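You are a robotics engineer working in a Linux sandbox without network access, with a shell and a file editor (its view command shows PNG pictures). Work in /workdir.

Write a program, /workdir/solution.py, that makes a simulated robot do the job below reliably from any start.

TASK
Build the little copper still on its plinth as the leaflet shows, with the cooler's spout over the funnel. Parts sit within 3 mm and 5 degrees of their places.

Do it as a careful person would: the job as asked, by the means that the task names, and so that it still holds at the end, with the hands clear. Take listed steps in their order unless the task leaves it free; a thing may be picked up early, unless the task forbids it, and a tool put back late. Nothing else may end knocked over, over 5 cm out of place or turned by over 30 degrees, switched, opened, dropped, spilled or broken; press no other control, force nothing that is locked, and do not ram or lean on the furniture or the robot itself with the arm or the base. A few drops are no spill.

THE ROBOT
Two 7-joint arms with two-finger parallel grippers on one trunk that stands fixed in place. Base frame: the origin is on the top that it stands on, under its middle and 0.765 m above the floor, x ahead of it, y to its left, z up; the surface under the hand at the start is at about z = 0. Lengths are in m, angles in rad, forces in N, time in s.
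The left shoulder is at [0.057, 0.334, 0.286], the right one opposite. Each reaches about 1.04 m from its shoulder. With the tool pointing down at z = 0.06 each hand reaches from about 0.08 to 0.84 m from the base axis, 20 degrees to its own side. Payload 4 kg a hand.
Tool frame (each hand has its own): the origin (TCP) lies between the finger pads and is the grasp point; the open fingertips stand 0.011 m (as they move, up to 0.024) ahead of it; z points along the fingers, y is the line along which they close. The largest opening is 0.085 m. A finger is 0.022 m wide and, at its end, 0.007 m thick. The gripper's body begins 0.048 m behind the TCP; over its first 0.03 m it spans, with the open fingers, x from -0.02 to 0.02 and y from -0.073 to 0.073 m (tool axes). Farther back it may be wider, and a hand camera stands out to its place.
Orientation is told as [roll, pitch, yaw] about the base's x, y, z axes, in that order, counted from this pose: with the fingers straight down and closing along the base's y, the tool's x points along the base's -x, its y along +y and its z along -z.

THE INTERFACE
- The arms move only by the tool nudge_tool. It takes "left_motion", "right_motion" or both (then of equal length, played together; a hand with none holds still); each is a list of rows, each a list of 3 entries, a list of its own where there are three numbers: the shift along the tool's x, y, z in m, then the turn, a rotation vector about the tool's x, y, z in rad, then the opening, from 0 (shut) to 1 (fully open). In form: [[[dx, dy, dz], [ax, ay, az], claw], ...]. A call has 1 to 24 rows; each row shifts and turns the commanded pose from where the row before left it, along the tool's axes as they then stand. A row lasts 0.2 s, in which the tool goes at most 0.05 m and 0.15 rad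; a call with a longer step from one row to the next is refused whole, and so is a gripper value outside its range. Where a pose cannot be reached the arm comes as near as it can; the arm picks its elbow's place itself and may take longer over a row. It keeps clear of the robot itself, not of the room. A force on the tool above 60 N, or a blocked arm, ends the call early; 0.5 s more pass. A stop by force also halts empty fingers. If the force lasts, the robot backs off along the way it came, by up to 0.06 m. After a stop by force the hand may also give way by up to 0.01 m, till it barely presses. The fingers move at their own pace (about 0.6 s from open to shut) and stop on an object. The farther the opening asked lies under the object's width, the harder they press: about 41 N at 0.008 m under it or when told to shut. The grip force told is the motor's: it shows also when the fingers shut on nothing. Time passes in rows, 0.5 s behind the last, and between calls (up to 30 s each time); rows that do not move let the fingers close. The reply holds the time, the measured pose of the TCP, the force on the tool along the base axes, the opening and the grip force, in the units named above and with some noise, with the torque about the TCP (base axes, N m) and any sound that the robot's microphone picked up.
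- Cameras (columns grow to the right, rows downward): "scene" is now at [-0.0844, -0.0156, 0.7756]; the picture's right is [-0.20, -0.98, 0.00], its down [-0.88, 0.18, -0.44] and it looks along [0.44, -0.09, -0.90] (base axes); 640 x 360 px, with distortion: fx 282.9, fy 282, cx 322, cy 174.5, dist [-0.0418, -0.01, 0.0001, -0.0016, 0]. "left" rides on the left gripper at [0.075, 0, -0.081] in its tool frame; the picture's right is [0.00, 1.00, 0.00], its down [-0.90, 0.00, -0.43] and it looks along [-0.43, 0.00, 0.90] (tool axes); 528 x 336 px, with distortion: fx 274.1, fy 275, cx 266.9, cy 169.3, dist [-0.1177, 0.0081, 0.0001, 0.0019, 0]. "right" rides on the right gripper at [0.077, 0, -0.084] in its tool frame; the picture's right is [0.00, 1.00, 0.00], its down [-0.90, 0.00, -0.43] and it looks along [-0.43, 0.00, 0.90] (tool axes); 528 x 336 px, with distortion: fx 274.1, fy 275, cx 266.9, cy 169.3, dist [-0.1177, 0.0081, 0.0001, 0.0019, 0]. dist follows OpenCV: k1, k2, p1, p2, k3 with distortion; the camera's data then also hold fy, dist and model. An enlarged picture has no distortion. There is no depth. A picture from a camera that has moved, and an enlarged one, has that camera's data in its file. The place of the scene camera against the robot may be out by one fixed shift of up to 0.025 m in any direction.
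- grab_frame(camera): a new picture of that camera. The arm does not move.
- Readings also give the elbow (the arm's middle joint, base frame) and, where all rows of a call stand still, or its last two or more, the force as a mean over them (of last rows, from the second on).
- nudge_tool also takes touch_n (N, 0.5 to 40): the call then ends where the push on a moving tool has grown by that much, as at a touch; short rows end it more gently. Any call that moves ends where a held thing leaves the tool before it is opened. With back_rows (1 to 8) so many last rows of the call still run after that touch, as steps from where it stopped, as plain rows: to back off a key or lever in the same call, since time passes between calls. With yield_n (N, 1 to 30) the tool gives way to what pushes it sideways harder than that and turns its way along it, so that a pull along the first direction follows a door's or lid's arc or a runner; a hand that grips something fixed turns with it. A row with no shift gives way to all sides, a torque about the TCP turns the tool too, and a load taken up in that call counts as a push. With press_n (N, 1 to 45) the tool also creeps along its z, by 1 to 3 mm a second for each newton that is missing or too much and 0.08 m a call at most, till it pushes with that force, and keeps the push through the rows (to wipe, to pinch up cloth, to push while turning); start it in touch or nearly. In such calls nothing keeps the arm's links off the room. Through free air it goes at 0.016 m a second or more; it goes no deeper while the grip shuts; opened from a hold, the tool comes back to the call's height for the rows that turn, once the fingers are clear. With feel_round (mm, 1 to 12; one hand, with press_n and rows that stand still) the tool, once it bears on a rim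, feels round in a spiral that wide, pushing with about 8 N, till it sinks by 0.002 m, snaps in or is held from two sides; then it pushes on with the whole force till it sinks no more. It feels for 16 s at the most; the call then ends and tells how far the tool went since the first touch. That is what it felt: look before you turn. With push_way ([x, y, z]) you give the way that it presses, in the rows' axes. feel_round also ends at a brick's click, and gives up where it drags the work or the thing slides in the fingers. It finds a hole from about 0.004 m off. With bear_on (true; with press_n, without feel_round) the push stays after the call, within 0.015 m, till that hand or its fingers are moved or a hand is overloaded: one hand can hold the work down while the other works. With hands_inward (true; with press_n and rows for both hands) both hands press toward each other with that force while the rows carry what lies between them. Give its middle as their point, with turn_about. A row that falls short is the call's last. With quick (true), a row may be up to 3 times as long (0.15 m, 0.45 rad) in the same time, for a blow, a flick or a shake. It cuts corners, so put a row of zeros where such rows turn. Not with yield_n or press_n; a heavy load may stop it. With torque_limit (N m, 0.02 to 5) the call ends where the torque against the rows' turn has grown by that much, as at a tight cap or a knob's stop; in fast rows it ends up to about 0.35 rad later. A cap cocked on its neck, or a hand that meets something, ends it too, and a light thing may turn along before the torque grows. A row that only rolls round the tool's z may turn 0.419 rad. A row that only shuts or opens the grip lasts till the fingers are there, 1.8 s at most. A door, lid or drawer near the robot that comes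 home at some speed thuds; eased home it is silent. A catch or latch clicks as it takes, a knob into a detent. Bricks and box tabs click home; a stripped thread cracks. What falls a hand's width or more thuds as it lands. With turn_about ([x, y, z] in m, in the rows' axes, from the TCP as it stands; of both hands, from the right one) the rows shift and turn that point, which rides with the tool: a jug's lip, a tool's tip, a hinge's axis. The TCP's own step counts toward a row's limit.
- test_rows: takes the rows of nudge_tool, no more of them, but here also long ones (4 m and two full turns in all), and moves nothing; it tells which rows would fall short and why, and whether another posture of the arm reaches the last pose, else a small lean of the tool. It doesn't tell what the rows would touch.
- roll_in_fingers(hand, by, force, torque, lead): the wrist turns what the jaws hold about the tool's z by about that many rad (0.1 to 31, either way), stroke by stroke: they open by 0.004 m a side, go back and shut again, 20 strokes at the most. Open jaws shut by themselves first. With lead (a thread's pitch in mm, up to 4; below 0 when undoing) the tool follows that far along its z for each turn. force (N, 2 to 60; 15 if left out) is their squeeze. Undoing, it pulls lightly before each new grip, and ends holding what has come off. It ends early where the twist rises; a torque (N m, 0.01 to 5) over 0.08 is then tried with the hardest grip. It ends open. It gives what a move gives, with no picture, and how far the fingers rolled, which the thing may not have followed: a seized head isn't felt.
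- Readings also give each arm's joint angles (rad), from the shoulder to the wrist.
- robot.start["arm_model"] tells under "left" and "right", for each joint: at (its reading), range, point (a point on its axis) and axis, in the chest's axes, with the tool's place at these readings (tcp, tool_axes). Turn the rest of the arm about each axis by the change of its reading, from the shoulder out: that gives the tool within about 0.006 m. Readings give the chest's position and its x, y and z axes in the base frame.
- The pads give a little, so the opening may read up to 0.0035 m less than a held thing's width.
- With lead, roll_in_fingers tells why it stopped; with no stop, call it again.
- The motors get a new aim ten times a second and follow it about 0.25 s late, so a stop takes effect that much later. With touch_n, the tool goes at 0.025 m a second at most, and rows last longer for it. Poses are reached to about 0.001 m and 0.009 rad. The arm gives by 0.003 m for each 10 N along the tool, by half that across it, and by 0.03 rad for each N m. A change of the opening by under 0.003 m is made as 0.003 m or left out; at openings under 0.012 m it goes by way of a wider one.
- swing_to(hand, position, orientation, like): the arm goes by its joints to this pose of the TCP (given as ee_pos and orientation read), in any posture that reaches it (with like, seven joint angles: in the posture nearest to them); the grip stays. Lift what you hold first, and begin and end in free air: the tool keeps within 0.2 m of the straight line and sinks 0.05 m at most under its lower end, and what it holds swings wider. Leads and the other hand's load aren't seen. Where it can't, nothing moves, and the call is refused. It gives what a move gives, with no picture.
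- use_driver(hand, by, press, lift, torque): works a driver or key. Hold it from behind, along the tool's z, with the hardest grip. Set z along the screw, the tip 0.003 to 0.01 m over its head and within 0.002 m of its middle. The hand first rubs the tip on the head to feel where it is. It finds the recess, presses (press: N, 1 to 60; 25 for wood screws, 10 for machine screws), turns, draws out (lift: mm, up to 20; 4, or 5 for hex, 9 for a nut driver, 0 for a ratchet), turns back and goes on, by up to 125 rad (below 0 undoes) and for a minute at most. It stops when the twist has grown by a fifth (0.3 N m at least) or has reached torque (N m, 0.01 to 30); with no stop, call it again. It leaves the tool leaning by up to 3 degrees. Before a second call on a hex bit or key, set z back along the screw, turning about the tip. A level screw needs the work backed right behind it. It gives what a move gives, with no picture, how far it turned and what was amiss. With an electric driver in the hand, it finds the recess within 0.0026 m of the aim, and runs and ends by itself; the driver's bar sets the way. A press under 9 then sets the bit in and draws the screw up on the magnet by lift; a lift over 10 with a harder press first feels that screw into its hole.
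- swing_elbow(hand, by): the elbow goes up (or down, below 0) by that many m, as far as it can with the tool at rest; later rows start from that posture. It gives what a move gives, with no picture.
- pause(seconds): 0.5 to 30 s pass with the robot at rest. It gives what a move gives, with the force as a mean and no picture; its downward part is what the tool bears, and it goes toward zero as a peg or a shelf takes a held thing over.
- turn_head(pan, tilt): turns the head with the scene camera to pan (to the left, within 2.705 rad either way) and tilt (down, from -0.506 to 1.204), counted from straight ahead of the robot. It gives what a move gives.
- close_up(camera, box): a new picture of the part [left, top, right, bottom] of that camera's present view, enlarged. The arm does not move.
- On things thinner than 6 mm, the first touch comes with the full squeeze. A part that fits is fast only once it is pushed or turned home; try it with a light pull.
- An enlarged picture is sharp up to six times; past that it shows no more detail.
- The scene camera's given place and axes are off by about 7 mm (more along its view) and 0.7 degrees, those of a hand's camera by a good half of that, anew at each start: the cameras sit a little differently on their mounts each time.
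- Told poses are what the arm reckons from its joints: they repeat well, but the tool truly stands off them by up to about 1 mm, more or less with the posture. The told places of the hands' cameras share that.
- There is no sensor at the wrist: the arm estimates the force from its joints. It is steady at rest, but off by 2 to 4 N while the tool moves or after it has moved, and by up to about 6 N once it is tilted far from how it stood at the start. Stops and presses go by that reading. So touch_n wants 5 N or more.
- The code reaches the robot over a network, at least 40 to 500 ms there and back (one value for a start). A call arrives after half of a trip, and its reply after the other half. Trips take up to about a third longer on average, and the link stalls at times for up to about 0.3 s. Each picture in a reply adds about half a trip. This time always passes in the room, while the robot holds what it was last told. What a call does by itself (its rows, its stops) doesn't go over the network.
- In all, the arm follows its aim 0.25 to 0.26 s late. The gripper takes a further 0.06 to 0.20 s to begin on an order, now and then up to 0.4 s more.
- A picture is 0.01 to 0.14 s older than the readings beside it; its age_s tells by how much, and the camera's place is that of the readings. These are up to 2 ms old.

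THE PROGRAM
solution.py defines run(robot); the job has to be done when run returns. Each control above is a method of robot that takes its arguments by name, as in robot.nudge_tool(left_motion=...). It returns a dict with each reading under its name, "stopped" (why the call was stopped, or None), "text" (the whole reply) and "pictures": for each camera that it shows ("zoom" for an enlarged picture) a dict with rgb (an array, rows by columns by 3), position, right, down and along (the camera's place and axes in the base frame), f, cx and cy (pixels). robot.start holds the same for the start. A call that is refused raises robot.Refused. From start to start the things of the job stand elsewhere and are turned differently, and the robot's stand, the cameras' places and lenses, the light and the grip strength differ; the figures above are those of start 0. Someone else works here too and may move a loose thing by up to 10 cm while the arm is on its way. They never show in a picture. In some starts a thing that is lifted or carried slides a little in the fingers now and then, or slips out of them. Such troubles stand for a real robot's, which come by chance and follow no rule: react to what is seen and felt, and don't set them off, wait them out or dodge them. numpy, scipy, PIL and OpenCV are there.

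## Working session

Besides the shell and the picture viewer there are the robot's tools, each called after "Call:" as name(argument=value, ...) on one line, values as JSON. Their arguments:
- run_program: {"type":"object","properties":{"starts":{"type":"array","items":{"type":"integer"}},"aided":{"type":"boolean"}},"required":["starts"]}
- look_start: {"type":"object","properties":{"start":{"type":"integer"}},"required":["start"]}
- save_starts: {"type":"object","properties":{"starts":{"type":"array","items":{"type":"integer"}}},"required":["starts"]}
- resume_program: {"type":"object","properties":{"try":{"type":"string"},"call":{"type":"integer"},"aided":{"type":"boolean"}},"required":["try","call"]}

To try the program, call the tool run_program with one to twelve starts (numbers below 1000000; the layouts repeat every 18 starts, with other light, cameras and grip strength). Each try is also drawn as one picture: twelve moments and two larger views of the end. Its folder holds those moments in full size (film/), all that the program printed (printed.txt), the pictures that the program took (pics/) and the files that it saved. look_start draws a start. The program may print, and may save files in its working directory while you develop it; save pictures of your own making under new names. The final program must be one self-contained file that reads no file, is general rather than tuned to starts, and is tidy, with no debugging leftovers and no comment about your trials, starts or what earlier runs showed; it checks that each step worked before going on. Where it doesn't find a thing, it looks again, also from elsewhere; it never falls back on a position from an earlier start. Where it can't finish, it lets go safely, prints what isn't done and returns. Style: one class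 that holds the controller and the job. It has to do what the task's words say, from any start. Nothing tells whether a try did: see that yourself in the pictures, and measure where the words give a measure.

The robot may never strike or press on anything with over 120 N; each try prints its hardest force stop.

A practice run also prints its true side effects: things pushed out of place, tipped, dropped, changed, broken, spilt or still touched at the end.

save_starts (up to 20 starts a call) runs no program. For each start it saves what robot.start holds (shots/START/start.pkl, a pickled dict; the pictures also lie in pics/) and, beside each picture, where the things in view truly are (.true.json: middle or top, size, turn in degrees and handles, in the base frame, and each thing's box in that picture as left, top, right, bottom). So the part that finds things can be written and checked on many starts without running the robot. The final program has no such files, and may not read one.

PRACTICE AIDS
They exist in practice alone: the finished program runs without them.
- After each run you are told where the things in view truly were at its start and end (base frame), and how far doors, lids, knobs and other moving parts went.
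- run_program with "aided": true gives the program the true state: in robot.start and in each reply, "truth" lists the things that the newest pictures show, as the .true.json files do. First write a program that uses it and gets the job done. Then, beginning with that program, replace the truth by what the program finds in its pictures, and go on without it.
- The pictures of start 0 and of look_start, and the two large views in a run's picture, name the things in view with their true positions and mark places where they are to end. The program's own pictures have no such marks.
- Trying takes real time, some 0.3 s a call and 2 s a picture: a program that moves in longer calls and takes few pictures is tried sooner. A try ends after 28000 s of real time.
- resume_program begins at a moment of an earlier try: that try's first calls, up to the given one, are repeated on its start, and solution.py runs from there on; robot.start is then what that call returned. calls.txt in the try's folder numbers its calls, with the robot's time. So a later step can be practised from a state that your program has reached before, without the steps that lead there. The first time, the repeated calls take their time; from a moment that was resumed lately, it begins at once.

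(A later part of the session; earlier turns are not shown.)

```bash
cd /workdir && cat dev/p7_job.py
```

```text
# ------------------------------------------------------------------ the job

# Looks of the left hand, mirrored for the right: the spot (x, y), the tool's yaw and pitch (degrees), the distance.
TOUR = [(0.22, 0.36, 165, 0, 0.37), (0.29, 0.33, 90, 0, 0.37), (0.42, 0.36, 25, 0, 0.37), (0.26, 0.31, 20, 8, 0.37),
        (0.34, 0.06, -15, 0, 0.35), (0.40, 0.24, 180, 0, 0.37), (0.28, 0.17, 230, 10, 0.35)]
PLINTH_LOOKS = [(175, 0, 0.24), (85, -12, 0.27), (30, 18, 0.24)]
FAR_SPOTS = [(0.12, 0.45), (0.08, 0.17), (0.25, 0.0), (0.43, 0.1), (0.56, 0.38)]
SURVEY_BOX, WHOLE_BOX = [89, 5, 439, 228], [0, 0, 528, 336]
CROSS = np.array([[1, 0, 0], [-1, 0, 0], [0, 1, 0], [0, -1, 0]])
SQUEEZE, TOUCH, HOVER = 13 * MM, 8.0, 0.022
FEEDBACK = np.repeat([0.6, 0.3], 3)
WOUND_UP = 2.3
SEEN = 0.3
MAX_STEPS, MAX_TROUBLES = 64, 6


class StillBuilder:
    """Drives the robot, keeps track of where things are, and builds the still.
    A step that goes wrong raises RuntimeError; a fresh look and another try follow."""

    def __init__(self, robot):
        self.robot, self.reading, self.lens = robot, robot.start, robot.start["pictures"]
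        self.reading_error = {hand: np.zeros(6) for hand in HANDS}
        self.aim = {hand: self.tool(hand) for hand in HANDS}
        self.opening = dict.fromkeys(HANDS, MAX_OPENING)
        self.told_mount = {hand: np.linalg.inv(self.aim[hand]) @ camera_pose(self.lens[hand]) for hand in HANDS}
        for mount in self.told_mount.values():
            mount[1, 3] = 0  # the camera rides midway between the fingers
        self.mount = dict(self.told_mount)
        self.poses, self.built, self.held = {}, [], None
        self.shunned, self.refuted = ({name: [] for name in SEATS} for _ in range(2))
        self.doubts, self.tours = set(), Counter()

    # Moving

    def tool(self, hand):
        return twisted(tool_pose(self.reading[hand + "_ee_pos"], *self.reading[hand + "_orientation"]), -self.reading_error[hand])

    def holds(self, hand):
        return self.held is not None and self.held.hand == hand

    def move(self, hand, stops, step=ROW_SHIFT, **options):
        """Leads the tool straight from stop to stop; tells whether it got to the end.
        Rows count from the robot's own aim, of which the readings are a noisy copy."""
        path = np.concatenate([straight(a, b, step) for a, b in zip([self.aim[hand], *stops], stops)])
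        for first in range(0, len(path), CALL_ROWS):
            leg = path[first:first + CALL_ROWS]
            rows = rows_along(self.aim[hand], leg, self.opening[hand] / MAX_OPENING)
            self.reading = self.robot.nudge_tool(**{hand + "_motion": rows}, **options)
            tool, aim, stopped = self.tool(hand), leg[-1], self.reading["stopped"]
            if stopped:
                aim = min(straight(self.aim[hand], aim, 0.2 * MM), key=lambda pose: np.linalg.norm((pose - tool)[:3, 3]))
            gap = twist_between(aim, tool)
            near = np.linalg.norm(gap[:3]) < 7 * MM and np.linalg.norm(gap[3:]) < 0.04
            self.aim[hand] = tool if not near else aim if stopped else twisted(aim, gap * FEEDBACK)
            if self.holds(hand) and self.reading[hand + "_width"] < self.held.width - 5 * MM:
                name, self.held = self.held.name, None
                raise RuntimeError(f"the {name} slipped out of the fingers")
            if stopped or not near:
                return False
        return True

    def go(self, hand, pose, step=ROW_SHIFT, **options):
        return self.move(hand, [pose], step, **options)

    def set_fingers(self, hand, opening):
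        self.opening[hand] = opening
        self.move(hand, [self.aim[hand]] * 2)

    def lift_to(self, hand, height, step=ROW_SHIFT):
        return self.go(hand, shifted(self.aim[hand], UP * max(height - self.aim[hand][2, 3], 0)), step)

    def draw_back(self, hand):
        """Backs the tool off along its own axis, which the arm may allow where it refuses other ways."""
        return self.go(hand, self.aim[hand] @ DRAWN_BACK, touch_n=TOUCH)

    def travel(self, hand, end, opening=None):
        """Takes the tool to a pose along a free route, with the other hand out of the way.
        Fingers that are to narrow do so before it, and those that are to widen after it."""
        other = HANDS[hand == "left"]
        if end is not PARKED[hand]:
            self.park(other)
            if np.abs(self.reading[hand + "_joint angles"][:3]).max() > WOUND_UP and not self.holds(hand):
                self.park(hand)
        opening = opening or self.opening[hand]
        load = to_world(self.held.pose, SHAPES[self.held.name].skin) if self.holds(hand) else np.zeros((0, 3))
        width = self.held.width if self.holds(hand) else min(opening, self.opening[hand])
        route = plan_route(hand, self.aim[hand], end, width, load, obstacles_among(self.poses) + [(IDLE_HAND, self.aim[other])])
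        if route is None:
            raise RuntimeError(f"the {hand} hand finds no free way")
        if opening < self.opening[hand]:
            self.set_fingers(hand, opening)
        if not self.move(hand, route):
            self.draw_back(hand)
            raise RuntimeError(f"the {hand} arm fell short of where it was sent")
        if opening > self.opening[hand]:
            self.set_fingers(hand, opening)

    def is_parked(self, hand):
        return np.linalg.norm((self.aim[hand] - PARKED[hand])[:3, 3]) < 0.02

    def park(self, hand):
        """Takes an empty hand out of the way, and its arm back to its home posture."""
        if not self.is_parked(hand):
            with suppress(RuntimeError):
                self.travel(hand, PARKED[hand])
        if not self.is_parked(hand) or np.abs(np.subtract(self.reading[hand + "_joint angles"], HOME_JOINTS)).max() > 0.8:
            self.unwind(hand)

    def unwind(self, hand):
        """Lifts an empty hand clear of everything and swings the arm to its home posture."""
        self.lift_to(hand, HOME[2, 3] + 0.02, 0.02)
        self.reading = self.robot.swing_to(hand=hand, position=PARKED[hand][:3, 3].tolist(), like=HOME_JOINTS,
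                                           orientation=[0.0, 0.0, SIDE[hand] * HOME_YAW])
        self.aim[hand] = self.tool(hand)

    # Seeing

    def look(self, hand, points=None, box=SURVEY_BOX):
        """A view of these points, or else of a box of the hand camera's picture. The arm's readings and
        the camera's told place differ a little, with the posture; from here on the camera's word holds."""
        if points is not None:
            box = zoom_box(self.lens[hand], self.tool(hand) @ self.mount[hand], points)
        picture = self.robot.close_up(camera=hand, box=box)["pictures"]["zoom"]
        tool = camera_pose(picture) @ np.linalg.inv(self.told_mount[hand])
        gap = twist_between(self.tool(hand), tool)
        self.reading_error[hand] -= gap
        self.aim[hand] = twisted(self.aim[hand], gap)
        width = round(max(self.reading[hand + "_width"], 0), 3)
        fingers = [(finger, tool, -1.0 * MM) for finger in hand_shape(width).fingers]
        load = [(SHAPES[self.held.name], tool @ self.held.pose, -2 * MM)] if self.holds(hand) else []
        return view_of(picture, tool @ self.mount[hand], hand=hand, tool=tool, fingers=fingers, blockers=fingers + load)

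    def look_from(self, hand, target, yaw, pitch, distance):
        """A wide view from a set stop, or from the nearest one that the arm and the still allow."""
        fingers = hand_shape(MAX_OPENING)
        poses = np.array([aimed(self.mount[hand], target, SIDE[hand] * (yaw + turn), pitch, distance + more)
                          for more, turn in product((0, 0.04, 0.08, 0.12), (0, 15, -15, 30, -30))])
        free = np.isfinite(crowding(poses, fingers.skin, 0.02, obstacles_among(self.poses)[len(PILLARS):]))
        self.travel(hand, poses[np.argmax(free & (joint_room(hand, poses) > 0.03))], MAX_OPENING)
        return self.look(hand)

    def look_at(self, target, direction, distance, points=None):
        """A view of a target from about this direction, by the hand that suits best."""
        plans = {hand: plan_look(hand, self.mount[hand], target, direction, distance, obstacles_among(self.poses)) for hand in HANDS}
        hand = min(plans, key=lambda hand: plans[hand][0] + 2 * np.linalg.norm(self.aim[hand][:2, 3] - target[:2]))
        self.travel(hand, plans[hand][1], MAX_OPENING)
        return self.look(hand, points)

    def look_round(self, points):
        """Close views of these points from three sides."""
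        middle = (points.min(axis=0) + points.max(axis=0)) / 2
        return [self.look_at(middle, UP + 0.55 * way, 0.22, points) for way in SPINS[::8, :3, 0]]

    def tour(self, hand):
        """Views of this hand's half of the table, each time from slightly other places."""
        turn = (0, -12, 12)[self.tours[hand] % 3]
        self.tours[hand] += 1
        return [self.look_from(hand, (x, SIDE[hand] * y, 0.02), yaw + turn, *stop) for x, y, yaw, *stop in TOUR]

    def outline(self, name):
        return to_world(self.poses[name], SHAPES[name].skin)

    def others(self, name):
        return obstacles_among(self.poses, name)[len(PILLARS):]

    def loose(self):
        return [name for name in SEATS if name in self.poses and name not in self.built]

    def missing(self):
        return [name for name in SEATS if name not in self.poses]

    def next_part(self):
        return next((name for name in SEATS if name not in self.built), None)

    def sits(self, name, pose):
        return alike(SHAPES[name], pose, seat_of(name, self.poses), 2.5 * MM, 3 * DEG)

    def fit_standing(self, views, name, pose, shift):
        """Fits the plinth or a seated part, whose height is known."""
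        turn = [0.002, 0.002, 0.005] if name == "plinth" else [0.01, 0.01, 0.03]
        return fit_pose(views, SHAPES[name], pose, [shift, shift, 0.05 * MM], turn, self.others(name))

    def fit_seated(self, views, name, pose):
        """Fits a part in its seat, or askew there if that suits the views clearly better."""
        fit = self.fit_standing(views, name, pose, 1.5 * MM)
        free = fit_pose(views, SHAPES[name], pose, 3 * MM, 0.1, self.others(name), rounds=3)
        return free if free.support > fit.support + 0.08 and not self.sits(name, free.pose) else fit

    def fit_loose(self, views, name):
        return fit_resting(views, SHAPES[name], self.poses[name], 2 * MM, 0.06, self.others(name))

    def find_plinth(self, views):
        return search(views, OUTLINED_PLINTH, turned(range(0, 360, 4)), 0, *PLINTH_REGION, slack=4)[0].pose

    def survey(self):
        """Finds the plinth, sets the hand cameras right on it, and finds all else."""
        views = self.tour("left") + self.tour("right")
        plinth = self.find_plinth(views)
        near = [self.look_from(hand, plinth[:3, 3] + UP * 0.02, *stop) for hand in HANDS[::-1] for stop in PLINTH_LOOKS]
        corrections, plinth, trust = calibrate(views + near, SHAPES["plinth"], plinth)
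        if trust < 5:
            raise RuntimeError("the plinth is not seen clearly")
        self.mount = {hand: self.mount[hand] @ corrections[hand] for hand in HANDS}
        self.poses["plinth"] = plinth
        for name, region in FURNITURE.items():
            guesses = search(views, SHAPES[name], turned(np.arange(-21, 22, 1.5)), SHAPES[name].low[2], *np.array(region))
            fits = [fit_pose(views, SHAPES[name], g.pose, [5 * MM, 5 * MM, 0.05 * MM], [0.001, 0.001, 0.02]) for g in guesses[:3]]
            self.poses[name] = max(fits, key=lambda fit: fit.support).pose
        self.find_missing(views)

    def confirm(self, name, views):
        """Fits a loose part anew in close views and tells whether it is there; if not, it counts as missing."""
        fit = self.fit_loose(views, name)
        if plausibility(views, name, fit, self.others(name)) < (PLAUSIBLE if len(views) > 1 else SEEN - 0.05):
            self.refuted[name].append(self.poses.pop(name))
            return False
        self.poses[name] = fit.pose
        return True

    def study(self, name):
        """Settles from three sides how a loose part lies, and tells whether it is there."""
        views = self.look_round(self.outline(name))
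        self.poses[name] = best_nearby(views, name, self.fit_loose(views, name), 0.03, self.others(name)).pose
        return self.confirm(name, views)

    def pick_out(self, views, names, region, stages=STAGES):
        """Seeks these parts in the views and studies each doubtful find; after a false one it seeks again."""
        for _ in range(3):
            found = identify(views, names, self.poses, self.refuted, region, stages) if names else {}
            self.poses.update({name: find.pose for name, find in found.items()})
            names = [name for name, find in found.items() if find.score < CERTAIN and not self.study(name)]

    def find_missing(self, views):
        """Finds the parts whose place is unknown, looking farther afield if need be."""
        self.pick_out(views, self.missing(), TABLE)
        for side in (1, -1):
            if self.missing():
                views += [self.look_at(np.array([x, side * y, 0.02]), np.array([lean, -0.2 * side, 1]), 0.3)
                          for x, y in FAR_SPOTS for lean in (-0.2, 0.4)]
                self.pick_out(views, self.missing(), WHOLE_TABLE)

    def find_at_seat(self, name):
        """Looks whether a lost part has fallen into its seat, or onto it."""
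        seat = seat_of(name, self.poses)
        views = self.look_round(to_world(seat, SHAPES[name].skin))
        fit = self.fit_seated(views, name, seat)
        if fit.support > CERTAIN and colour_gap(views, name, fit.pose) < 0.5:
            self.poses[name] = fit.pose
        else:
            stages = [(True, seat[2, 3] + SEATS[name][0] * MM * share) for share in (0.3, 1)]
            self.pick_out(views, [name], around(seat[:3, 3], 0.04), stages)

    def take_stock(self):
        """Looks over the table anew and follows up whatever has left its place."""
        views = self.tour("left") + self.tour("right")
        before = self.poses["plinth"]
        fit = self.fit_standing(views, "plinth", before, 2 * MM)
        if fit.support < SEEN + 0.1:
            fit = fit_pose(views, SHAPES["plinth"], self.find_plinth(views), [5 * MM, 5 * MM, 0.05 * MM], [0.001, 0.001, 0.05], rounds=3)
        if fit.support > SEEN + 0.1:
            for name in ["plinth", *self.built]:
                self.poses[name] = fit.pose @ np.linalg.inv(before) @ self.poses[name]
        for name in self.built[::-1]:
            fit = self.fit_standing(views, name, self.poses[name], 2 * MM)
            if fit.count > 300 and fit.support < SEEN - 0.1:
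                self.built.remove(name)
        for name in self.loose():
            fit = self.fit_loose(views, name)
            if fit.support > (CERTAIN if self.refuted[name] else SEEN):
                self.poses[name] = fit.pose
            elif fit.count > 100:
< truncated lines 275-281 >
...e coil from its link, from
        three sides; one look does if it shows clearly that the part sits as it should."""
        shape, first, seat, views = SHAPES[name], self.poses[name], seat_of(name, self.poses), []
        for side in (0, 120, 240):
            outward = unit((first @ spun(side * DEG))[:3, :2] @ shape.telltale.centre[:2])
            views.append(self.look_at(to_world(first, shape.centre), UP + 0.35 * outward, 0.2, self.outline(name)))
            fit = fit_pose(views, shape, self.poses[name], 2 * MM, 0.03, self.others(name))
            if fit.support < SEEN:
                raise RuntimeError(f"the {name} is not where it was")
            self.poses[name], margin = best_yaw(views, shape, fit.pose, self.others(name))
            if margin > 2.5 and alike(shape, self.poses[name], seat, 2.5 * MM, 2 * DEG):
                return

    def check_unmoved(self, views, names, occasion):
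        """Raises if one of these things should show in the views but does not; once for each occasion."""
        for name in names:
            fit = fit_pose(views, SHAPES[name], self.poses[name], 1.5 * MM, 0.02, self.others(name), rounds=1)
            if fit.count > 80 and fit.support < SEEN - 0.05 and (occasion, name) not in self.doubts:
                self.doubts.add((occasion, name))
                raise RuntimeError(f"the {name} seems to have been moved")

    # Handling

    def follow(self, name, hand):
        """Fits a loose part anew from where a hand stands and tells whether it was there; if not, seeks it close by."""
        centre = to_world(self.poses[name], SHAPES[name].centre)
        if self.confirm(name, [self.look(hand, self.outline(name))]):
            return True
        views = [self.look(hand, box=WHOLE_BOX), *self.look_round(centre + 0.11 * CROSS)]
        self.pick_out(views, [name], around(centre, 0.11))
        if name not in self.poses:
            raise RuntimeError(f"the {name} is not where it was")
        return False

    def approach(self, plan):
        """Brings the fingertips just before a part, fitting it anew on the way; tells whether the plan still holds."""
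        name, hand = plan.name, plan.hand
        before, shape = self.poses[name], SHAPES[name]
        stand = before @ plan.grip @ DRAWN_BACK
        self.travel(hand, stand, plan.opening)
        neighbours = [other for other in self.loose() if 0 < np.linalg.norm((self.poses[other] - before)[:2, 3]) < 0.18]
        self.check_unmoved([self.look(hand, box=WHOLE_BOX)], neighbours, name)
        if not (self.follow(name, hand) and alike(shape, before, self.poses[name], 4 * MM, 6 * DEG)):
            return False
        pick, seen = self.poses[name] @ plan.grip, self.poses[name]
        clear = tip_ahead(plan.opening) + 8 * MM - to_local(plan.grip, shape.skin)[:, 2].min()
        self.go(hand, pick @ pose_of(UP * (0.01 - STAND_OFF)))
        self.go(hand, pick @ pose_of(UP * -min(clear, STAND_OFF - 0.01)), touch_n=TOUCH)
        if self.confirm(name, [self.look(hand, self.outline(name))]) and alike(shape, seen, self.poses[name], 3 * MM, 6 * DEG):
            return True
        self.go(hand, stand, 0.02)
        self.poses.setdefault(name, seen)
        self.follow(name, hand)
        return False

    def pick_up(self, plan):
        """Grips a part that the fingertips stand before, and lifts it."""
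        name, hand = plan.name, plan.hand
        pick = self.poses[name] @ plan.grip
        lifted = shifted(pick, plan.way * max(0.06, SEATS[name][0] * MM + 0.02))
        try:
            if self.move(hand, [pick @ pose_of(UP * z) for z in (to_local(pick, self.aim[hand][:3, 3])[2], -0.01)], touch_n=TOUCH):
                self.go(hand, pick, 3 * MM, touch_n=TOUCH)
            if np.linalg.norm((self.tool(hand) - pick)[:3, 3]) > 2.5 * MM:
                raise RuntimeError(f"the fingers met something on their way to the {name}")
            self.set_fingers(hand, max(plan.width - SQUEEZE, 0))
            if abs(self.reading[hand + "_width"] - plan.width + 1 * MM) > 3.5 * MM:
                raise RuntimeError(f"the fingers did not close on the {name} as they should")
        except RuntimeError:
            self.set_fingers(hand, plan.opening)
            self.go(hand, pick @ DRAWN_BACK, 0.01)
            self.refuted[name].append(self.poses[name])
            raise
        origin, planned = self.poses.pop(name), np.linalg.inv(plan.grip)
        in_hand = np.linalg.inv(self.tool(hand)) @ origin
        in_hand[1, 3] = planned[1, 3]
        self.held = Record(name=name, hand=hand, width=plan.width, pose=in_hand, planned=planned, origin=origin, mishaps=0)
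        self.refuted[name].clear()
        self.go(hand, shifted(pick, plan.way * 0.016), 5 * MM)
        if not (self.go(hand, lifted, 0.015) or self.draw_back(hand)):
            raise RuntimeError(f"the {name} does not come free")

    def load(self):
        return to_world(self.aim[self.held.hand] @ self.held.pose, SHAPES[self.held.name].skin)

    def refit_held(self, view):
        """Fits the held part anew; tells whether it still sits in the fingers as it did."""
        before, shape = self.held.pose, SHAPES[self.held.name]
        fit = fit_held(view, shape, before)
        if fit.support < SEEN:
            self.go(view.hand, self.aim[view.hand])  # empty fingers shut meanwhile
            raise RuntimeError(f"the {self.held.name} is not seen in the fingers")
        self.held.pose = fit.pose
        return alike(shape, before, fit.pose, 3 * MM, 4 * DEG)

    def place_for(self, goal):
        """The tool pose that brings the held part to a goal; a round part keeps its spin."""
        if SHAPES[self.held.name].round:
            goal = goal @ spun(turn_between(goal, self.aim[self.held.hand] @ self.held.pose) @ goal[:3, 2])
        return goal @ np.linalg.inv(self.held.pose)

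    def carry(self, goals, rise):
        """Brings the held part over the goal that suits best as it is held; gives that goal's index."""
        hand = self.held.hand
        self.refit_held(self.look(hand, self.load()))
        plan = plan_place(self.held, self.aim[hand], goals, rise, obstacles_among(self.poses))
        if plan is None:
            raise RuntimeError(f"the {self.held.name} cannot be set down as it is held")
        self.travel(hand, shifted(plan.place, UP * (rise + HOVER)))
        return plan.index

    def is_free(self, hand, pose):
        skin = np.vstack([hand_shape(self.held.width).skin, to_world(self.held.pose, SHAPES[self.held.name].skin)])
        poses = straight(self.aim[hand], pose, 0.01)
        return joint_room(hand, poses).min() > 0 and np.isfinite(crowding(poses, skin, 6 * MM, obstacles_among(self.poses))).all()

    def line_up(self, name, hand, height):
        """Fits the things that take the held part, from beside the seat and from over it,
        and the part itself; tells whether it still sits in the fingers as it did."""
        place = self.place_for(seat_of(name, self.poses))
        mouths = np.vstack([to_world(self.poses[host], np.multiply(point, MM)) + 0.032 * CROSS for host, point, _ in SEATS[name][1:]])
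        toward = unit((place @ self.mount[hand] - place)[:3, 3] * [1, 1, 0])
        views = []
        for aside in (0.04, 0):
            hover = shifted(place, UP * height - toward * aside)
            if not aside or self.is_free(hand, hover):
                self.go(hand, hover, 0.02)
                views.append(self.look(hand, np.vstack([mouths, self.load()])))
        for host, _, _ in SEATS[name][1:]:
            fit = self.fit_standing(views, host, self.poses[host], 1.5 * MM)
            if fit.support > SEEN:
                self.poses[host] = fit.pose
            elif fit.count > 150 and fit.support < SEEN - 0.1:
                raise RuntimeError(f"the {host} is not where it was")
        return self.refit_held(views[-1])

    def lower(self, hand, place, rise, aside=0):
        """Lowers the held part until it is borne, shifting it aside once it has entered,
        and tells whether that is at the place; if not, lifts it again."""
        self.go(hand, shifted(place, UP * (rise + 0.012)), 0.01)
        for offset, step in ((UP * (rise + 3 * MM), 5 * MM), (UP * (rise - 5 * MM), 2 * MM),
                             (aside + UP * 2 * MM, 4 * MM), (aside - UP * 6 * MM, 1.5 * MM)):
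            if not self.go(hand, shifted(place, offset), step, touch_n=TOUCH):
                break
        down = -5 * MM < self.tool(hand)[2, 3] - place[2, 3] < SHAPES[self.held.name].slack
        if not down:
            self.lift_to(hand, place[2, 3] + rise + HOVER, 8 * MM)
        return down

    def let_go(self):
        held, hand, self.held = self.held, self.held.hand, None
        self.poses[held.name] = self.tool(hand) @ held.pose
        self.set_fingers(hand, held.width + RELEASE_SPARE)
        back = self.aim[hand] @ DRAWN_BACK
        self.go(hand, self.aim[hand] @ pose_of(UP * -0.02), 7 * MM)
        self.go(hand, back, 0.02)

    def seat(self):
        """Carries the held part to its seat, sets it in and checks that it sits."""
        name, hand, steady = self.held.name, self.held.hand, False
        rise = SEATS[name][0] * MM
        for _ in range(5):
            if not steady:
                self.carry([seat_of(name, self.poses)], rise)
            steady = self.line_up(name, hand, rise + HOVER)
            if steady and self.lower(hand, self.place_for(seat_of(name, self.poses)), rise, centring(name, self.poses)):
                break
        else:
            raise RuntimeError(f"the {name} does not go in")
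        self.let_go()
        self.poses[name][2, 3] = seat_of(name, self.poses)[2, 3]
        views = [self.look(hand, self.outline(name))]
        fit = self.fit_seated(views, name, self.poses[name])
        if fit.support < CERTAIN or not (SHAPES[name].telltale or self.sits(name, fit.pose)):
            views += self.look_round(self.outline(name))
            fit = self.fit_seated(views, name, self.poses[name])
        if fit.support < SEEN:
            raise RuntimeError(f"the {name} is not seen in its seat")
        self.poses[name] = fit.pose

    def put_aside(self, rests):
        """Sets the held part down at one of these poses, the first if it can; a spot that proves taken is struck off."""
        name, hand = self.held.name, self.held.hand
        for _ in range(4):
            rest = rests[self.carry(rests, ASIDE_RISE)]
            if self.refit_held(self.look(hand, self.load())):
                if self.lower(hand, self.place_for(rest), ASIDE_RISE):
                    return self.let_go()
                rests = [other for other in rests if not alike(SHAPES[name], other, rest, 0.05, np.inf)] or rests
        raise RuntimeError(f"the {name} cannot be put down")

    def put_down_by_touch(self):
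        """Lowers the held part until it is borne, over a free spot if the arm gets there, and lets go."""
        hand, rests = self.held.hand, resting_poses(self.held.name, self.poses)
        with suppress(RuntimeError, self.robot.Refused):
            if rests:
                self.travel(hand, shifted(self.aim[hand], rests[-1][:3, 3] * [1, 1, 0] + UP * 0.15 - self.load().mean(axis=0)))
        if self.held:
            self.go(hand, shifted(self.aim[hand], UP * (-self.load()[:, 2].min() - 5 * MM)), touch_n=TOUCH)
            self.let_go()

    def free_hands(self):
        """Puts a held part back, or else on a free spot, and takes both hands away."""
        if self.held and self.held.mishaps < 3:
            self.held.mishaps += 1
            self.put_aside([self.held.origin] * (self.held.mishaps == 1) + resting_poses(self.held.name, self.poses))
        elif self.held:
            self.put_down_by_touch()
        for hand in sorted(HANDS, key=self.is_parked):
            self.park(hand) if self.poses else self.unwind(hand)

    # The job

    def advance(self, name):
        """Counts a part as built if it sits in its seat, or else makes one carry toward that."""
        if name not in self.poses:
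            self.refuted[name].clear()
            raise RuntimeError(f"the {name} is not found")
        if SHAPES[name].telltale:
            self.find_yaw(name)
        seat = seat_of(name, self.poses)
        if self.sits(name, self.poses[name]):
            self.poses[name] = pose_of([*self.poses[name][:2, 3], seat[2, 3]], UP * heading(self.poses[name]))
            self.built.append(name)
            return
        for _ in range(4):
            plan = plan_step(name, self.poses, self.loose(), self.shunned)
            if plan is None:
                raise RuntimeError(f"no grip can take the {name}" if self.study(name) else f"the {name} is not where it was")
            self.shunned[plan.name].append(self.poses[plan.name] @ plan.grip)
            if self.approach(plan):
                break
            self.shunned[plan.name].pop()
        else:
            raise RuntimeError(f"the {plan.name} is not seen the same way twice")
        self.pick_up(plan)
        if np.allclose(plan.goal, seat):
            self.seat()
        else:
            self.put_aside([plan.goal, *resting_poses(plan.name, self.poses)])
            self.follow(plan.name, plan.hand)
        self.shunned[plan.name].clear()

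    def inspect(self):
        """Looks at the finished still from both sides."""
        middle, outline = self.poses["plinth"][:3, 3] + UP * 0.12, np.vstack([self.outline(name) for name in SEATS])
        views = [self.look_at(middle, np.array([-0.5, side, 1.0]), 0.33, outline) for side in (0.6, -0.6)]
        self.check_unmoved(views, self.built, "inspection")

    def build(self):
        troubles, in_doubt = Counter(), True
        for _ in range(MAX_STEPS):
            name = self.next_part()
            try:
                if in_doubt:
                    self.free_hands()
                    self.take_stock() if self.poses else self.survey()
                    in_doubt = False
                elif name:
                    self.advance(name)
                else:
                    self.inspect()
                    break
            except (RuntimeError, self.robot.Refused) as trouble:
                print(trouble)
                troubles[name], in_doubt = troubles[name] + 1, True
                if troubles[name] > MAX_TROUBLES:
                    break
        self.finish()

    def finish(self):
        """Lets go of anything still held where it is borne, parks both hands and tells what is not done."""
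        if self.held:
            with suppress(RuntimeError, self.robot.Refused):
                self.put_down_by_touch()
        for hand in sorted(HANDS, key=self.is_parked):
            with suppress(RuntimeError, self.robot.Refused):
                self.park(hand)
        left = [name for name in SEATS if name not in self.built]
        print("Not built in: " + ", ".join(left) if left else "The still is built.")


def run(robot):
    StillBuilder(robot).build()
```

Call:
run_program(starts=[43,35,59,61])

```text
start 43: the program ran to its end; ended at 1009 s after 533 calls; force stops 0; side effects: none; picture: runs/028_start43/film.png
truly, at the start (base frame, m): copper still plinth middle [0.275, -0.096, 0.015], turned -91.0 degrees; spirit lamp middle [0.184, 0.14, 0.019], turned 17.0 degrees; wick holder middle [0.323, 0.203, 0.023], turned -175.0 degrees; still stove middle [0.162, 0.279, 0.032], turned 50.0 degrees; still boiler middle [0.435, 0.281, 0.046], turned 82.0 degrees; still seal ring middle [0.294, 0.287, 0.013], turned 131.0 degrees; still column middle [0.271, 0.098, 0.031], turned 174.0 degrees; lavender basket middle [0.366, 0.14, 0.034], turned 88.0 degrees; still head middle [0.331, -0.304, 0.038], turned -91.0 degrees; lavender water flask middle [0.229, -0.272, 0.033], turned 66.0 degrees; tiny enamel funnel middle [0.351, -0.386, 0.023], turned -142.0 degrees; cooler pedestal middle [0.208, -0.482, 0.048], turned 78.0 degrees; little cooler tub middle [0.308, -0.476, 0.042], turned 33.0 degrees; cooling coil middle [0.234, -0.374, 0.045], turned 0.0 degrees; swan neck pipe middle [0.414, -0.379, 0.051], turned -91.0 degrees; still thermometer middle [0.407, 0.078, 0.02], turned 10.0 degrees
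truly, at the end (base frame, m): copper still plinth middle [0.275, -0.096, 0.015], turned -91.0 degrees; wick holder middle [0.298, -0.032, 0.049], turned -177.0 degrees; still stove middle [0.298, -0.032, 0.049], turned 49.0 degrees; still boiler middle [0.298, -0.032, 0.106], turned 81.0 degrees; still seal ring middle [0.298, -0.031, 0.13], turned 130.0 degrees; still column middle [0.299, -0.032, 0.157], turned 173.0 degrees; lavender basket middle [0.298, -0.032, 0.169], turned 87.0 degrees; still head middle [0.298, -0.031, 0.203], turned -92.0 degrees; lavender water flask middle [0.237, -0.17, 0.047], turned 66.0 degrees; tiny enamel funnel middle [0.237, -0.17, 0.075], turned -143.0 degrees; cooler pedestal middle [0.295, -0.171, 0.062], turned 77.0 degrees; little cooler tub middle [0.279, -0.171, 0.128], turned -91.0 degrees; cooling coil middle [0.295, -0.172, 0.143], turned -92.0 degrees; swan neck pipe middle [0.296, -0.102, 0.212], turned -91.0 degrees; still thermometer middle [0.298, -0.032, 0.251], turned -37.0 degrees; right little copper still parts board middle [0.299, -0.377, 0.035], turned -91.0 degrees
1009 The still is built.
built 15 sim 1009 real 1350

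start 35: the program ran to its end; ended at 953 s after 506 calls; force stops 0; side effects: none; picture: runs/028_start35/film.png
truly, at the start (base frame, m): copper still plinth middle [0.275, 0.054, 0.015], turned -91.0 degrees; spirit lamp middle [0.299, 0.318, 0.019], turned -89.0 degrees; wick holder middle [0.204, 0.337, 0.023], turned -91.0 degrees; still stove middle [0.158, 0.405, 0.032], turned 89.0 degrees; still boiler middle [0.428, 0.379, 0.046], turned 138.0 degrees; still seal ring middle [0.301, 0.413, 0.013], turned -91.0 degrees; still column middle [0.292, 0.242, 0.031], turned 142.0 degrees; lavender basket middle [0.405, 0.244, 0.034], turned -128.0 degrees; still head middle [0.158, -0.127, 0.035], turned 114.0 degrees; lavender water flask middle [0.256, -0.125, 0.033], turned 76.0 degrees; tiny enamel funnel middle [0.189, -0.219, 0.023], turned -91.0 degrees; cooler pedestal middle [0.17, -0.286, 0.048], turned 157.0 degrees; little cooler tub middle [0.324, -0.372, 0.036], turned 34.0 degrees; cooling coil middle [0.303, -0.222, 0.045], turned 164.0 degrees; swan neck pipe middle [0.414, -0.229, 0.051], turned -91.0 degrees; still thermometer middle [0.247, 0.339, 0.02], turned 73.0 degrees
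truly, at the end (base frame, m): copper still plinth middle [0.275, 0.054, 0.015], turned -91.0 degrees; still stove middle [0.298, 0.118, 0.049], turned 43.0 degrees; still boiler middle [0.298, 0.118, 0.106], turned 137.0 degrees; still seal ring middle [0.299, 0.118, 0.13], turned -92.0 degrees; still column middle [0.298, 0.119, 0.157], turned 141.0 degrees; lavender basket middle [0.298, 0.118, 0.169], turned -129.0 degrees; still head middle [0.298, 0.119, 0.203], turned 102.0 degrees; lavender water flask middle [0.237, -0.02, 0.047], turned 76.0 degrees; tiny enamel funnel middle [0.237, -0.02, 0.075], turned -92.0 degrees; cooler pedestal middle [0.295, -0.021, 0.062], turned 157.0 degrees; little cooler tub middle [0.279, -0.021, 0.129], turned -91.0 degrees; cooling coil middle [0.296, -0.021, 0.143], turned -91.0 degrees; swan neck pipe middle [0.297, 0.049, 0.212], turned -91.0 degrees; still thermometer middle [0.298, 0.118, 0.251], turned 147.0 degrees
953 The still is built.
built 15 sim 953 real 1294

start 59: the program ran to its end; ended at 2181 s after 876 calls; force stops 0; side effects: none; picture: runs/028_start59/film.png
truly, at the start (base frame, m): copper still plinth middle [0.277, 0.019, 0.015], turned -84.0 degrees; spirit lamp middle [0.212, 0.228, 0.019], turned -91.0 degrees; wick holder middle [0.18, 0.288, 0.023], turned -145.0 degrees; still stove middle [0.196, 0.376, 0.035], turned -108.0 degrees; still boiler middle [0.392, 0.399, 0.046], turned -63.0 degrees; still seal ring middle [0.278, 0.364, 0.013], turned 8.0 degrees; still column middle [0.466, 0.292, 0.029], turned 96.0 degrees; lavender basket middle [0.386, 0.266, 0.034], turned -157.0 degrees; still head middle [0.331, -0.204, 0.038], turned -91.0 degrees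; lavender water flask middle [0.247, -0.192, 0.033], turned 54.0 degrees; tiny enamel funnel middle [0.137, -0.308, 0.011], turned 68.0 degrees; cooler pedestal middle [0.198, -0.425, 0.022], turned -164.0 degrees; little cooler tub middle [0.319, -0.39, 0.043], turned 149.0 degrees; cooling coil middle [0.146, -0.195, 0.042], turned 89.0 degrees; swan neck pipe middle [0.414, -0.279, 0.051], turned -91.0 degrees; still thermometer middle [0.326, 0.296, 0.02], turned -85.0 degrees
truly, at the end (base frame, m): copper still plinth middle [0.277, 0.019, 0.015], turned -84.0 degrees; still stove middle [0.292, 0.086, 0.049], turned -101.0 degrees; still boiler middle [0.293, 0.086, 0.106], turned -58.0 degrees; still seal ring middle [0.292, 0.086, 0.13], turned 14.0 degrees; still column middle [0.293, 0.086, 0.157], turned 102.0 degrees; lavender basket middle [0.294, 0.086, 0.169], turned -151.0 degrees; still head middle [0.292, 0.086, 0.203], turned -86.0 degrees; lavender water flask middle [0.249, -0.059, 0.047], turned 59.0 degrees; tiny enamel funnel middle [0.248, -0.059, 0.075], turned 90.0 degrees; cooler pedestal middle [0.307, -0.054, 0.062], turned 106.0 degrees; little cooler tub middle [0.29, -0.055, 0.128], turned -84.0 degrees; cooling coil middle [0.306, -0.054, 0.143], turned -83.0 degrees; swan neck pipe middle [0.3, 0.016, 0.212], turned -84.0 degrees; still thermometer middle [0.293, 0.086, 0.251], turned -5.0 degrees
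630 the pedestal is not found
972 the pedestal is not found
1409 the pedestal is not found
2181 The still is built.
built 15 sim 2181 real 3661

start 61: the program ran to its end; ended at 835 s after 499 calls; force stops 0; side effects: none; picture: runs/028_start61/film.png
truly, at the start (base frame, m): copper still plinth middle [0.275, -0.096, 0.015], turned -91.0 degrees; spirit lamp middle [0.184, 0.14, 0.019], turned 17.0 degrees; wick holder middle [0.323, 0.203, 0.023], turned -175.0 degrees; still stove middle [0.162, 0.279, 0.032], turned 50.0 degrees; still boiler middle [0.435, 0.281, 0.046], turned 82.0 degrees; still seal ring middle [0.294, 0.287, 0.013], turned 131.0 degrees; still column middle [0.271, 0.098, 0.031], turned 174.0 degrees; lavender basket middle [0.366, 0.14, 0.034], turned 88.0 degrees; still head middle [0.331, -0.304, 0.038], turned -91.0 degrees; lavender water flask middle [0.229, -0.272, 0.033], turned 66.0 degrees; tiny enamel funnel middle [0.351, -0.386, 0.023], turned -142.0 degrees; cooler pedestal middle [0.208, -0.482, 0.048], turned 78.0 degrees; little cooler tub middle [0.308, -0.476, 0.042], turned 33.0 degrees; cooling coil middle [0.234, -0.374, 0.045], turned 0.0 degrees; swan neck pipe middle [0.414, -0.379, 0.051], turned -91.0 degrees; still thermometer middle [0.407, 0.078, 0.02], turned 10.0 degrees
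truly, at the end (base frame, m): copper still plinth middle [0.275, -0.096, 0.015], turned -91.0 degrees; still stove middle [0.298, -0.031, 0.049], turned 34.0 degrees; still boiler middle [0.298, -0.031, 0.106], turned 81.0 degrees; still seal ring middle [0.298, -0.031, 0.13], turned 130.0 degrees; still column middle [0.299, -0.031, 0.157], turned 174.0 degrees; lavender basket middle [0.299, -0.03, 0.169], turned 87.0 degrees; still head middle [0.298, -0.031, 0.203], turned -92.0 degrees; lavender water flask middle [0.238, -0.17, 0.047], turned 65.0 degrees; tiny enamel funnel middle [0.238, -0.17, 0.075], turned -144.0 degrees; cooler pedestal middle [0.296, -0.171, 0.062], turned 77.0 degrees; little cooler tub middle [0.279, -0.171, 0.128], turned -91.0 degrees; cooling coil middle [0.294, -0.171, 0.143], turned -91.0 degrees; swan neck pipe middle [0.296, -0.101, 0.212], turned -92.0 degrees; still thermometer middle [0.299, -0.031, 0.251], turned -37.0 degrees; right little copper still parts board middle [0.299, -0.377, 0.035], turned -91.0 degrees
835 The still is built.
built 15 sim 835 real 1195
```

```bash
cd /workdir; cat dev/tail.py; grep -n -i "pedestal" runs/028_start59/log.txt | cut -c1-260 | head -80
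```

```text
# ======================= dev tail (logging only) =======================
import pickle, time, traceback
np.set_printoptions(precision=2, suppress=True, linewidth=200)
NAMES=dict(zip("lamp wick stove boiler seal column basket head flask funnel pedestal tub coil pipe thermometer plinth".split(),"spirit lamp,wick holder,still stove,still boiler,still seal ring,still column,lavender basket,still head,lavender water flask,tiny enamel funnel,cooler pedestal,little cooler tub,cooling coil,swan neck pipe,still thermometer,copper still plinth".split(',')))
LOG=[]; PICS=[]; TRUTH={}; B=[None]; T0=time.time()
def note(*a):
    LOG.append('%6.1f c%d '%(B[0].reading['time'],CALLS[0])+' '.join(str(x) for x in a))
def brief(*a):
    note(*a); print(*a)
def _wrap(name,after,before=None):
    f=getattr(StillBuilder,name)
    def g(self,*a,**k):
        ctx=before(self,*a,**k) if before else None
        r=f(self,*a,**k); after(self,r,ctx,*a,**k); return r
    setattr(StillBuilder,name,g)
def _truth(reply):
    for t in reply.get('truth') or []:
        for k,v in NAMES.items():
            if v==t['name']: TRUTH[k]=t
class Spy:
    def __init__(self,robot): self._r=robot
    def __getattr__(self,n):
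        f=getattr(self._r,n)
        if n in('start','Refused'): return f
        def g(*a,**k):
            b=B[0]
            if n=='nudge_tool' and b and b.held and b.held.name in DROP and b.held.hand+'_motion' in k:
                key=b.held.hand+'_motion'; rows=k[key]; DROP[b.held.name]-=len(rows)
                if DROP[b.held.name]<0:
                    r0=len(rows)+DROP.pop(b.held.name); claw=rows[0][2]; wide=min(1,(b.held.width+0.006)/MAX_OPENING); still=[[0,0,0],[0,0,0]]
                    k[key]=rows[:r0]+[still+[wide]]*3+[still+[claw]]*2; r=f(*a,**k); CALLS[0]+=1
                    note('INJECT',b.held.name,'z %.0f'%(r[b.held.hand+'_ee_pos'][2]*1000)); return r
            r=f(*a,**k); CALLS[0]+=1; _truth(r); return r
        return g
DROP={}; DROP_SHARE=0; DROP_ALWAYS=[]
CALLS=[0]
def _terr(name,P):
    t=TRUTH.get(name)
    return '' if not t else 'truth d %s tilt %s yaw %s'%((to_world(P,SHAPES[name].centre)-t['centre'])*1000,t.get('tilt'),t.get('yaw'))
def _d(name,A,C):
    c=SHAPES[name].centre; return '%s %s'%((to_world(C,c)-to_world(A,c))*1000,turn_between(A,C)/DEG)
def _move(self,r,ctx,hand,path,step=0,**o):
    T=self.tool(hand); R=self.reading
    note('  move',hand[0],len(path),'touch' if o else '','ok' if r else 'SHORT %s'%str(R['stopped'])[:75],'z %.1f'%(T[2,3]*1000),'err',(T[:3,3]-path[-1][:3,3])*1000,turn_between(path[-1],T)*1000,'F',np.array(R[hand+'_ft_force']),'w %.1f/%.0f'%(R[hand+'_width']*1000,R[hand+'_grip_force']),'q',np.round(R[hand+'_joint angles'],1).tolist())
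_wrap('move',_move)
def _look(self,v,ctx,hand,points=None,box=None):
    v.index=len(PICS)
    PICS.append(dict(jpg=cv2.imencode('.png',v.rgb)[1],f=v.f,middle=v.middle,camera=v.camera,tool=v.tool,hand=hand,width=self.reading[hand+'_width'],poses=dict(self.poses),built=list(self.built),held=self.held and dict(vars(self.held)),truth=dict(TRUTH),time=self.reading['time']))
    note('  look',hand[0],'#%d'%v.index,'f %.0f'%v.f,'rerr',self.reading_error[hand]*1000)
_wrap('look',_look)
_wrap('fit_loose',lambda self,r,ctx,views,name:note(' loose',name,'sup %.2f n %d'%(r.support,r.count),_d(name,self.poses[name],r.pose),'tilt %.1f'%(angle_between(r.pose[:3,2],UP)/DEG),_terr(name,r.pose)))
_wrap('confirm',lambda self,r,ctx,name,views:len(views)>1 and note(' STUDY',name,r,'pl %.2f'%LASTPL[0],(self.poses[name] if r else self.refuted[name][-1])[:3,3]*1000))
_wrap('fit_seated',lambda self,r,ctx,views,name,pose:note(' seated',name,len(views),'sup %.2f n %d'%(r.support,r.count),_d(name,pose,r.pose),self.sits(name,r.pose),_terr(name,r.pose)))
LASTPL=[0]; _plaus=plausibility
def plausibility(*a):
    LASTPL[0]=_plaus(*a); return LASTPL[0]
_wrap('fit_standing',lambda self,r,ctx,views,name,pose,shift:note(' standing',name,'sup %.2f n %d'%(r.support,r.count),_d(name,pose,r.pose),_terr(name,r.pose)))
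_wrap('find_yaw',lambda self,r,ctx,name:note(' yaw',name,_d(name,ctx,self.poses[name]),'%.1f'%(heading(self.poses[name])/DEG),_terr(name,self.poses[name])),lambda self,name:self.poses[name])
_wrap('lower',lambda self,r,ctx,hand,place,rise,aside=np.zeros(3):note(' LOWER',self.held.name,'aside',aside[:2]*1000,'above %.1f'%((self.tool(hand)-place)[2,3]*1000),'lateral',(self.tool(hand)-place)[:2,3]*1000,'F',np.array(self.reading[hand+'_ft_force']),_terr(self.held.name,self.tool(hand)@self.held.pose)))
_wrap('approach',lambda *a:None,lambda self,p:note('PLAN',p.name,p.hand,'cost %.1f w %.0f open %.0f lean %.0f>%.0f'%(p.cost,p.width*1000,p.opening*1000,angle_between((self.poses[p.name]@p.grip)[:3,2],-UP)/DEG,angle_between((p.goal@p.grip)[:3,2],-UP)/DEG),'goal',p.goal[:3,3]*1000,'real %.0f'%(time.time()-T0)))
def _unmoved(self,views,names,occasion):
    out=[]
    for name in names:
        fit=fit_pose(views,SHAPES[name],self.poses[name],1.5*MM,0.02,self.others(name),rounds=1)
        if fit.count: out.append('%s %.2f/%d'%(name,fit.support,fit.count))
    note(' unmoved',', '.join(out))
_wrap('check_unmoved',lambda *a:None,_unmoved)
_fit_held=fit_held
def fit_held(view,shape,pose):
    r=_fit_held(view,shape,pose); n=B[0].held.name; note(' held',n,'sup %.2f n %d'%(r.support,r.count),_d(n,pose,r.pose),_terr(n,view.tool@r.pose)); return r
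_identify=identify
def identify(views,names,*a):
    r=_identify(views,names,*a); note('IDENT',len(names),'->',{n:(np.round(p.pose[:3,3],3).tolist(),round(float(p.score),2)) for n,p in r.items()},'real %.0f'%(time.time()-T0)); return r
_calibrate=calibrate
def calibrate(*a):
    r=_calibrate(*a); note('CAL trust %.1f'%r[2],r[1][:3,3]*1000,heading(r[1])/DEG,[(c[:3,3]*1000,turn_between(np.eye(4),c)*1000) for c in r[0].values()]); return r
_print=print
def print(*a):
    _print('%.0f'%B[0].reading['time'],*a); note('PRINT',*a)
def run(robot):
    rng=np.random.default_rng(int(robot.start['pictures']['scene']['rgb'].sum()))
    DROP.update({n:int(rng.integers(3,15)) for n in SEATS if rng.random()<DROP_SHARE or n in DROP_ALWAYS})
    B[0]=b=StillBuilder(Spy(robot))
    try: b.build()
    except Exception: note(traceback.format_exc()); _print(traceback.format_exc()[-400:])
    _print('built',len(b.built),'sim %.0f real %.0f'%(b.reading['time'],time.time()-T0))
    open('log.txt','w').write('\n'.join(LOG)+'\n'); pickle.dump(dict(pics=PICS,mount=b.mount,told=b.told_mount,poses=b.poses),open('log.pkl','wb'))
72: 219.9 c76 IDENT 1 -> {'pedestal': ([0.48, -0.066, 0.051], 0.33)} real 580
79: 268.8 c83  loose pedestal sup 0.34 n 163 [4.09 1.01 1.36] [ 0.38  2.26 -0.31] tilt 105.1 
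80: 268.8 c83  loose pedestal sup 0.32 n 169 [-0.12  0.98  0.13] [0.33 0.2  1.22] tilt 105.4 
81: 268.8 c83  STUDY pedestal False pl -0.27 [484.71 -65.05  54.07]
327: 629.5 c275 PRINT the pedestal is not found
383: 725.1 c319  standing pedestal sup 0.08 n 1560 [ 0.79  0.8  -0.  ] [-0.25  0.7   0.  ] 
384: 725.1 c319  seated pedestal 3 sup 0.08 n 1560 [ 0.79  0.8  -0.  ] [-0.25  0.7   0.  ] True 
386: 725.1 c319 IDENT 1 -> {'pedestal': ([0.479, -0.071, 0.051], 0.34)} real 1330
393: 779.0 c327  loose pedestal sup 0.44 n 184 [ 3.78 -2.33  0.73] [0.21 1.55 1.3 ] tilt 101.1 
394: 779.0 c327  loose pedestal sup 0.44 n 186 [-0.05 -0.48  0.02] [-0.09 -0.17 -0.65] tilt 101.0 
395: 779.0 c327  STUDY pedestal False pl -0.11 [483.18 -74.23  53.02]
447: 972.3 c378 PRINT the pedestal is not found
499:1088.1 c416  standing pedestal sup 0.08 n 1551 [-0.02  1.41 -0.  ] [-0.18 -0.18  0.  ] 
500:1088.1 c416  seated pedestal 3 sup 0.08 n 1551 [-0.02  1.41 -0.  ] [-0.18 -0.18  0.  ] True 
528:1192.0 c444 IDENT 1 -> {'pedestal': ([0.479, -0.072, 0.052], 0.36)} real 2058
535:1240.6 c451  loose pedestal sup 0.26 n 197 [ 1.59 -0.79 -2.2 ] [ 0.26 -0.35  1.78] tilt 99.0 
536:1240.6 c451  loose pedestal sup 0.19 n 778 [-0.16 -2.39 -1.36] [-0.33 -0.24 -1.54] tilt 102.6 
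537:1240.6 c451  STUDY pedestal False pl 0.18 [402.07 -89.87  44.25]
538:1240.6 c451 IDENT 1 -> {'pedestal': ([0.479, -0.072, 0.052], 0.36)} real 2173
545:1289.9 c458  loose pedestal sup 0.26 n 236 [ 0.97 -0.63 -2.41] [ 0.12 -0.11  0.44] tilt 99.2 
546:1289.9 c458  loose pedestal sup 0.17 n 584 [-0.29 -0.11 -0.52] [-0.22  0.62  0.12] tilt 165.3 
547:1289.9 c458  STUDY pedestal False pl 0.16 [489.26 -74.82  88.59]
548:1289.9 c458 IDENT 1 -> {'pedestal': ([0.479, -0.072, 0.052], 0.36)} real 2287
555:1339.1 c465  loose pedestal sup 0.35 n 165 [ 4.26 -1.43 -2.61] [0.11 4.77 3.32] tilt 104.1 
556:1339.1 c465  loose pedestal sup 0.34 n 150 [ 0.32 -0.11 -0.48] [ 0.11 -1.03 -0.1 ] tilt 103.1 
557:1339.1 c465  STUDY pedestal False pl -0.27 [483.86 -75.2   52.52]
583:1409.3 c491 PRINT the pedestal is not found
635:1524.0 c529  standing pedestal sup 0.06 n 1548 [2.27 0.09 0.  ] [ 0.53 -0.26  0.01] 
636:1524.0 c529  seated pedestal 3 sup 0.06 n 1548 [2.27 0.09 0.  ] [ 0.53 -0.26  0.01] True 
664:1627.4 c557 IDENT 1 -> {'pedestal': ([0.195, -0.385, 0.018], 0.6)} real 2818
665:1627.4 c557 PLAN pedestal right cost 1.6 w 52 open 68 lean 38>45 goal [307.21 -53.18  22.19] real 2819
672:1667.8 c562  loose pedestal sup 0.75 n 446 [-0.16 -0.53  0.01] [ 0.19  0.01 -0.14] tilt 83.3 
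676:1670.6 c565  loose pedestal sup 0.81 n 369 [-0.03  0.31  0.03] [0.24 0.07 0.36] tilt 83.6 
683:1677.8 c571  held pedestal sup 0.86 n 280 [-0.05 -0.01  0.01] [0.04 0.32 0.04] 
690:1689.9 c577  held pedestal sup 0.77 n 280 [ 0.05 -0.03  0.06] [0.04 0.16 0.04] 
696:1695.9 c582  LOWER pedestal aside [0. 0.] above -0.2 lateral [0.22 0.2 ] F [0.4 2.2 2.7] 
701:1699.3 c586  standing pedestal sup 0.71 n 439 [ 0.01 -0.46 -0.01] [0.19 0.3  0.  ] 
702:1699.3 c586  seated pedestal 1 sup 0.71 n 439 [ 0.01 -0.46 -0.01] [0.19 0.3  0.  ] True 
773:1792.6 c642  standing pedestal sup 0.73 n 221 [-0.18  0.21  0.  ] [-0.02 -0.03  0.  ] 
1074:2166.5 c872  unmoved flask 0.60/266, funnel 0.63/333, stove 0.74/115, pedestal 0.56/337, boiler 0.62/465, tub 0.67/813, seal 0.60/331, coil 0.50/704, column 0.59/342, head 0.51/432, pipe 0.48/676, thermometer 0.68/200
```

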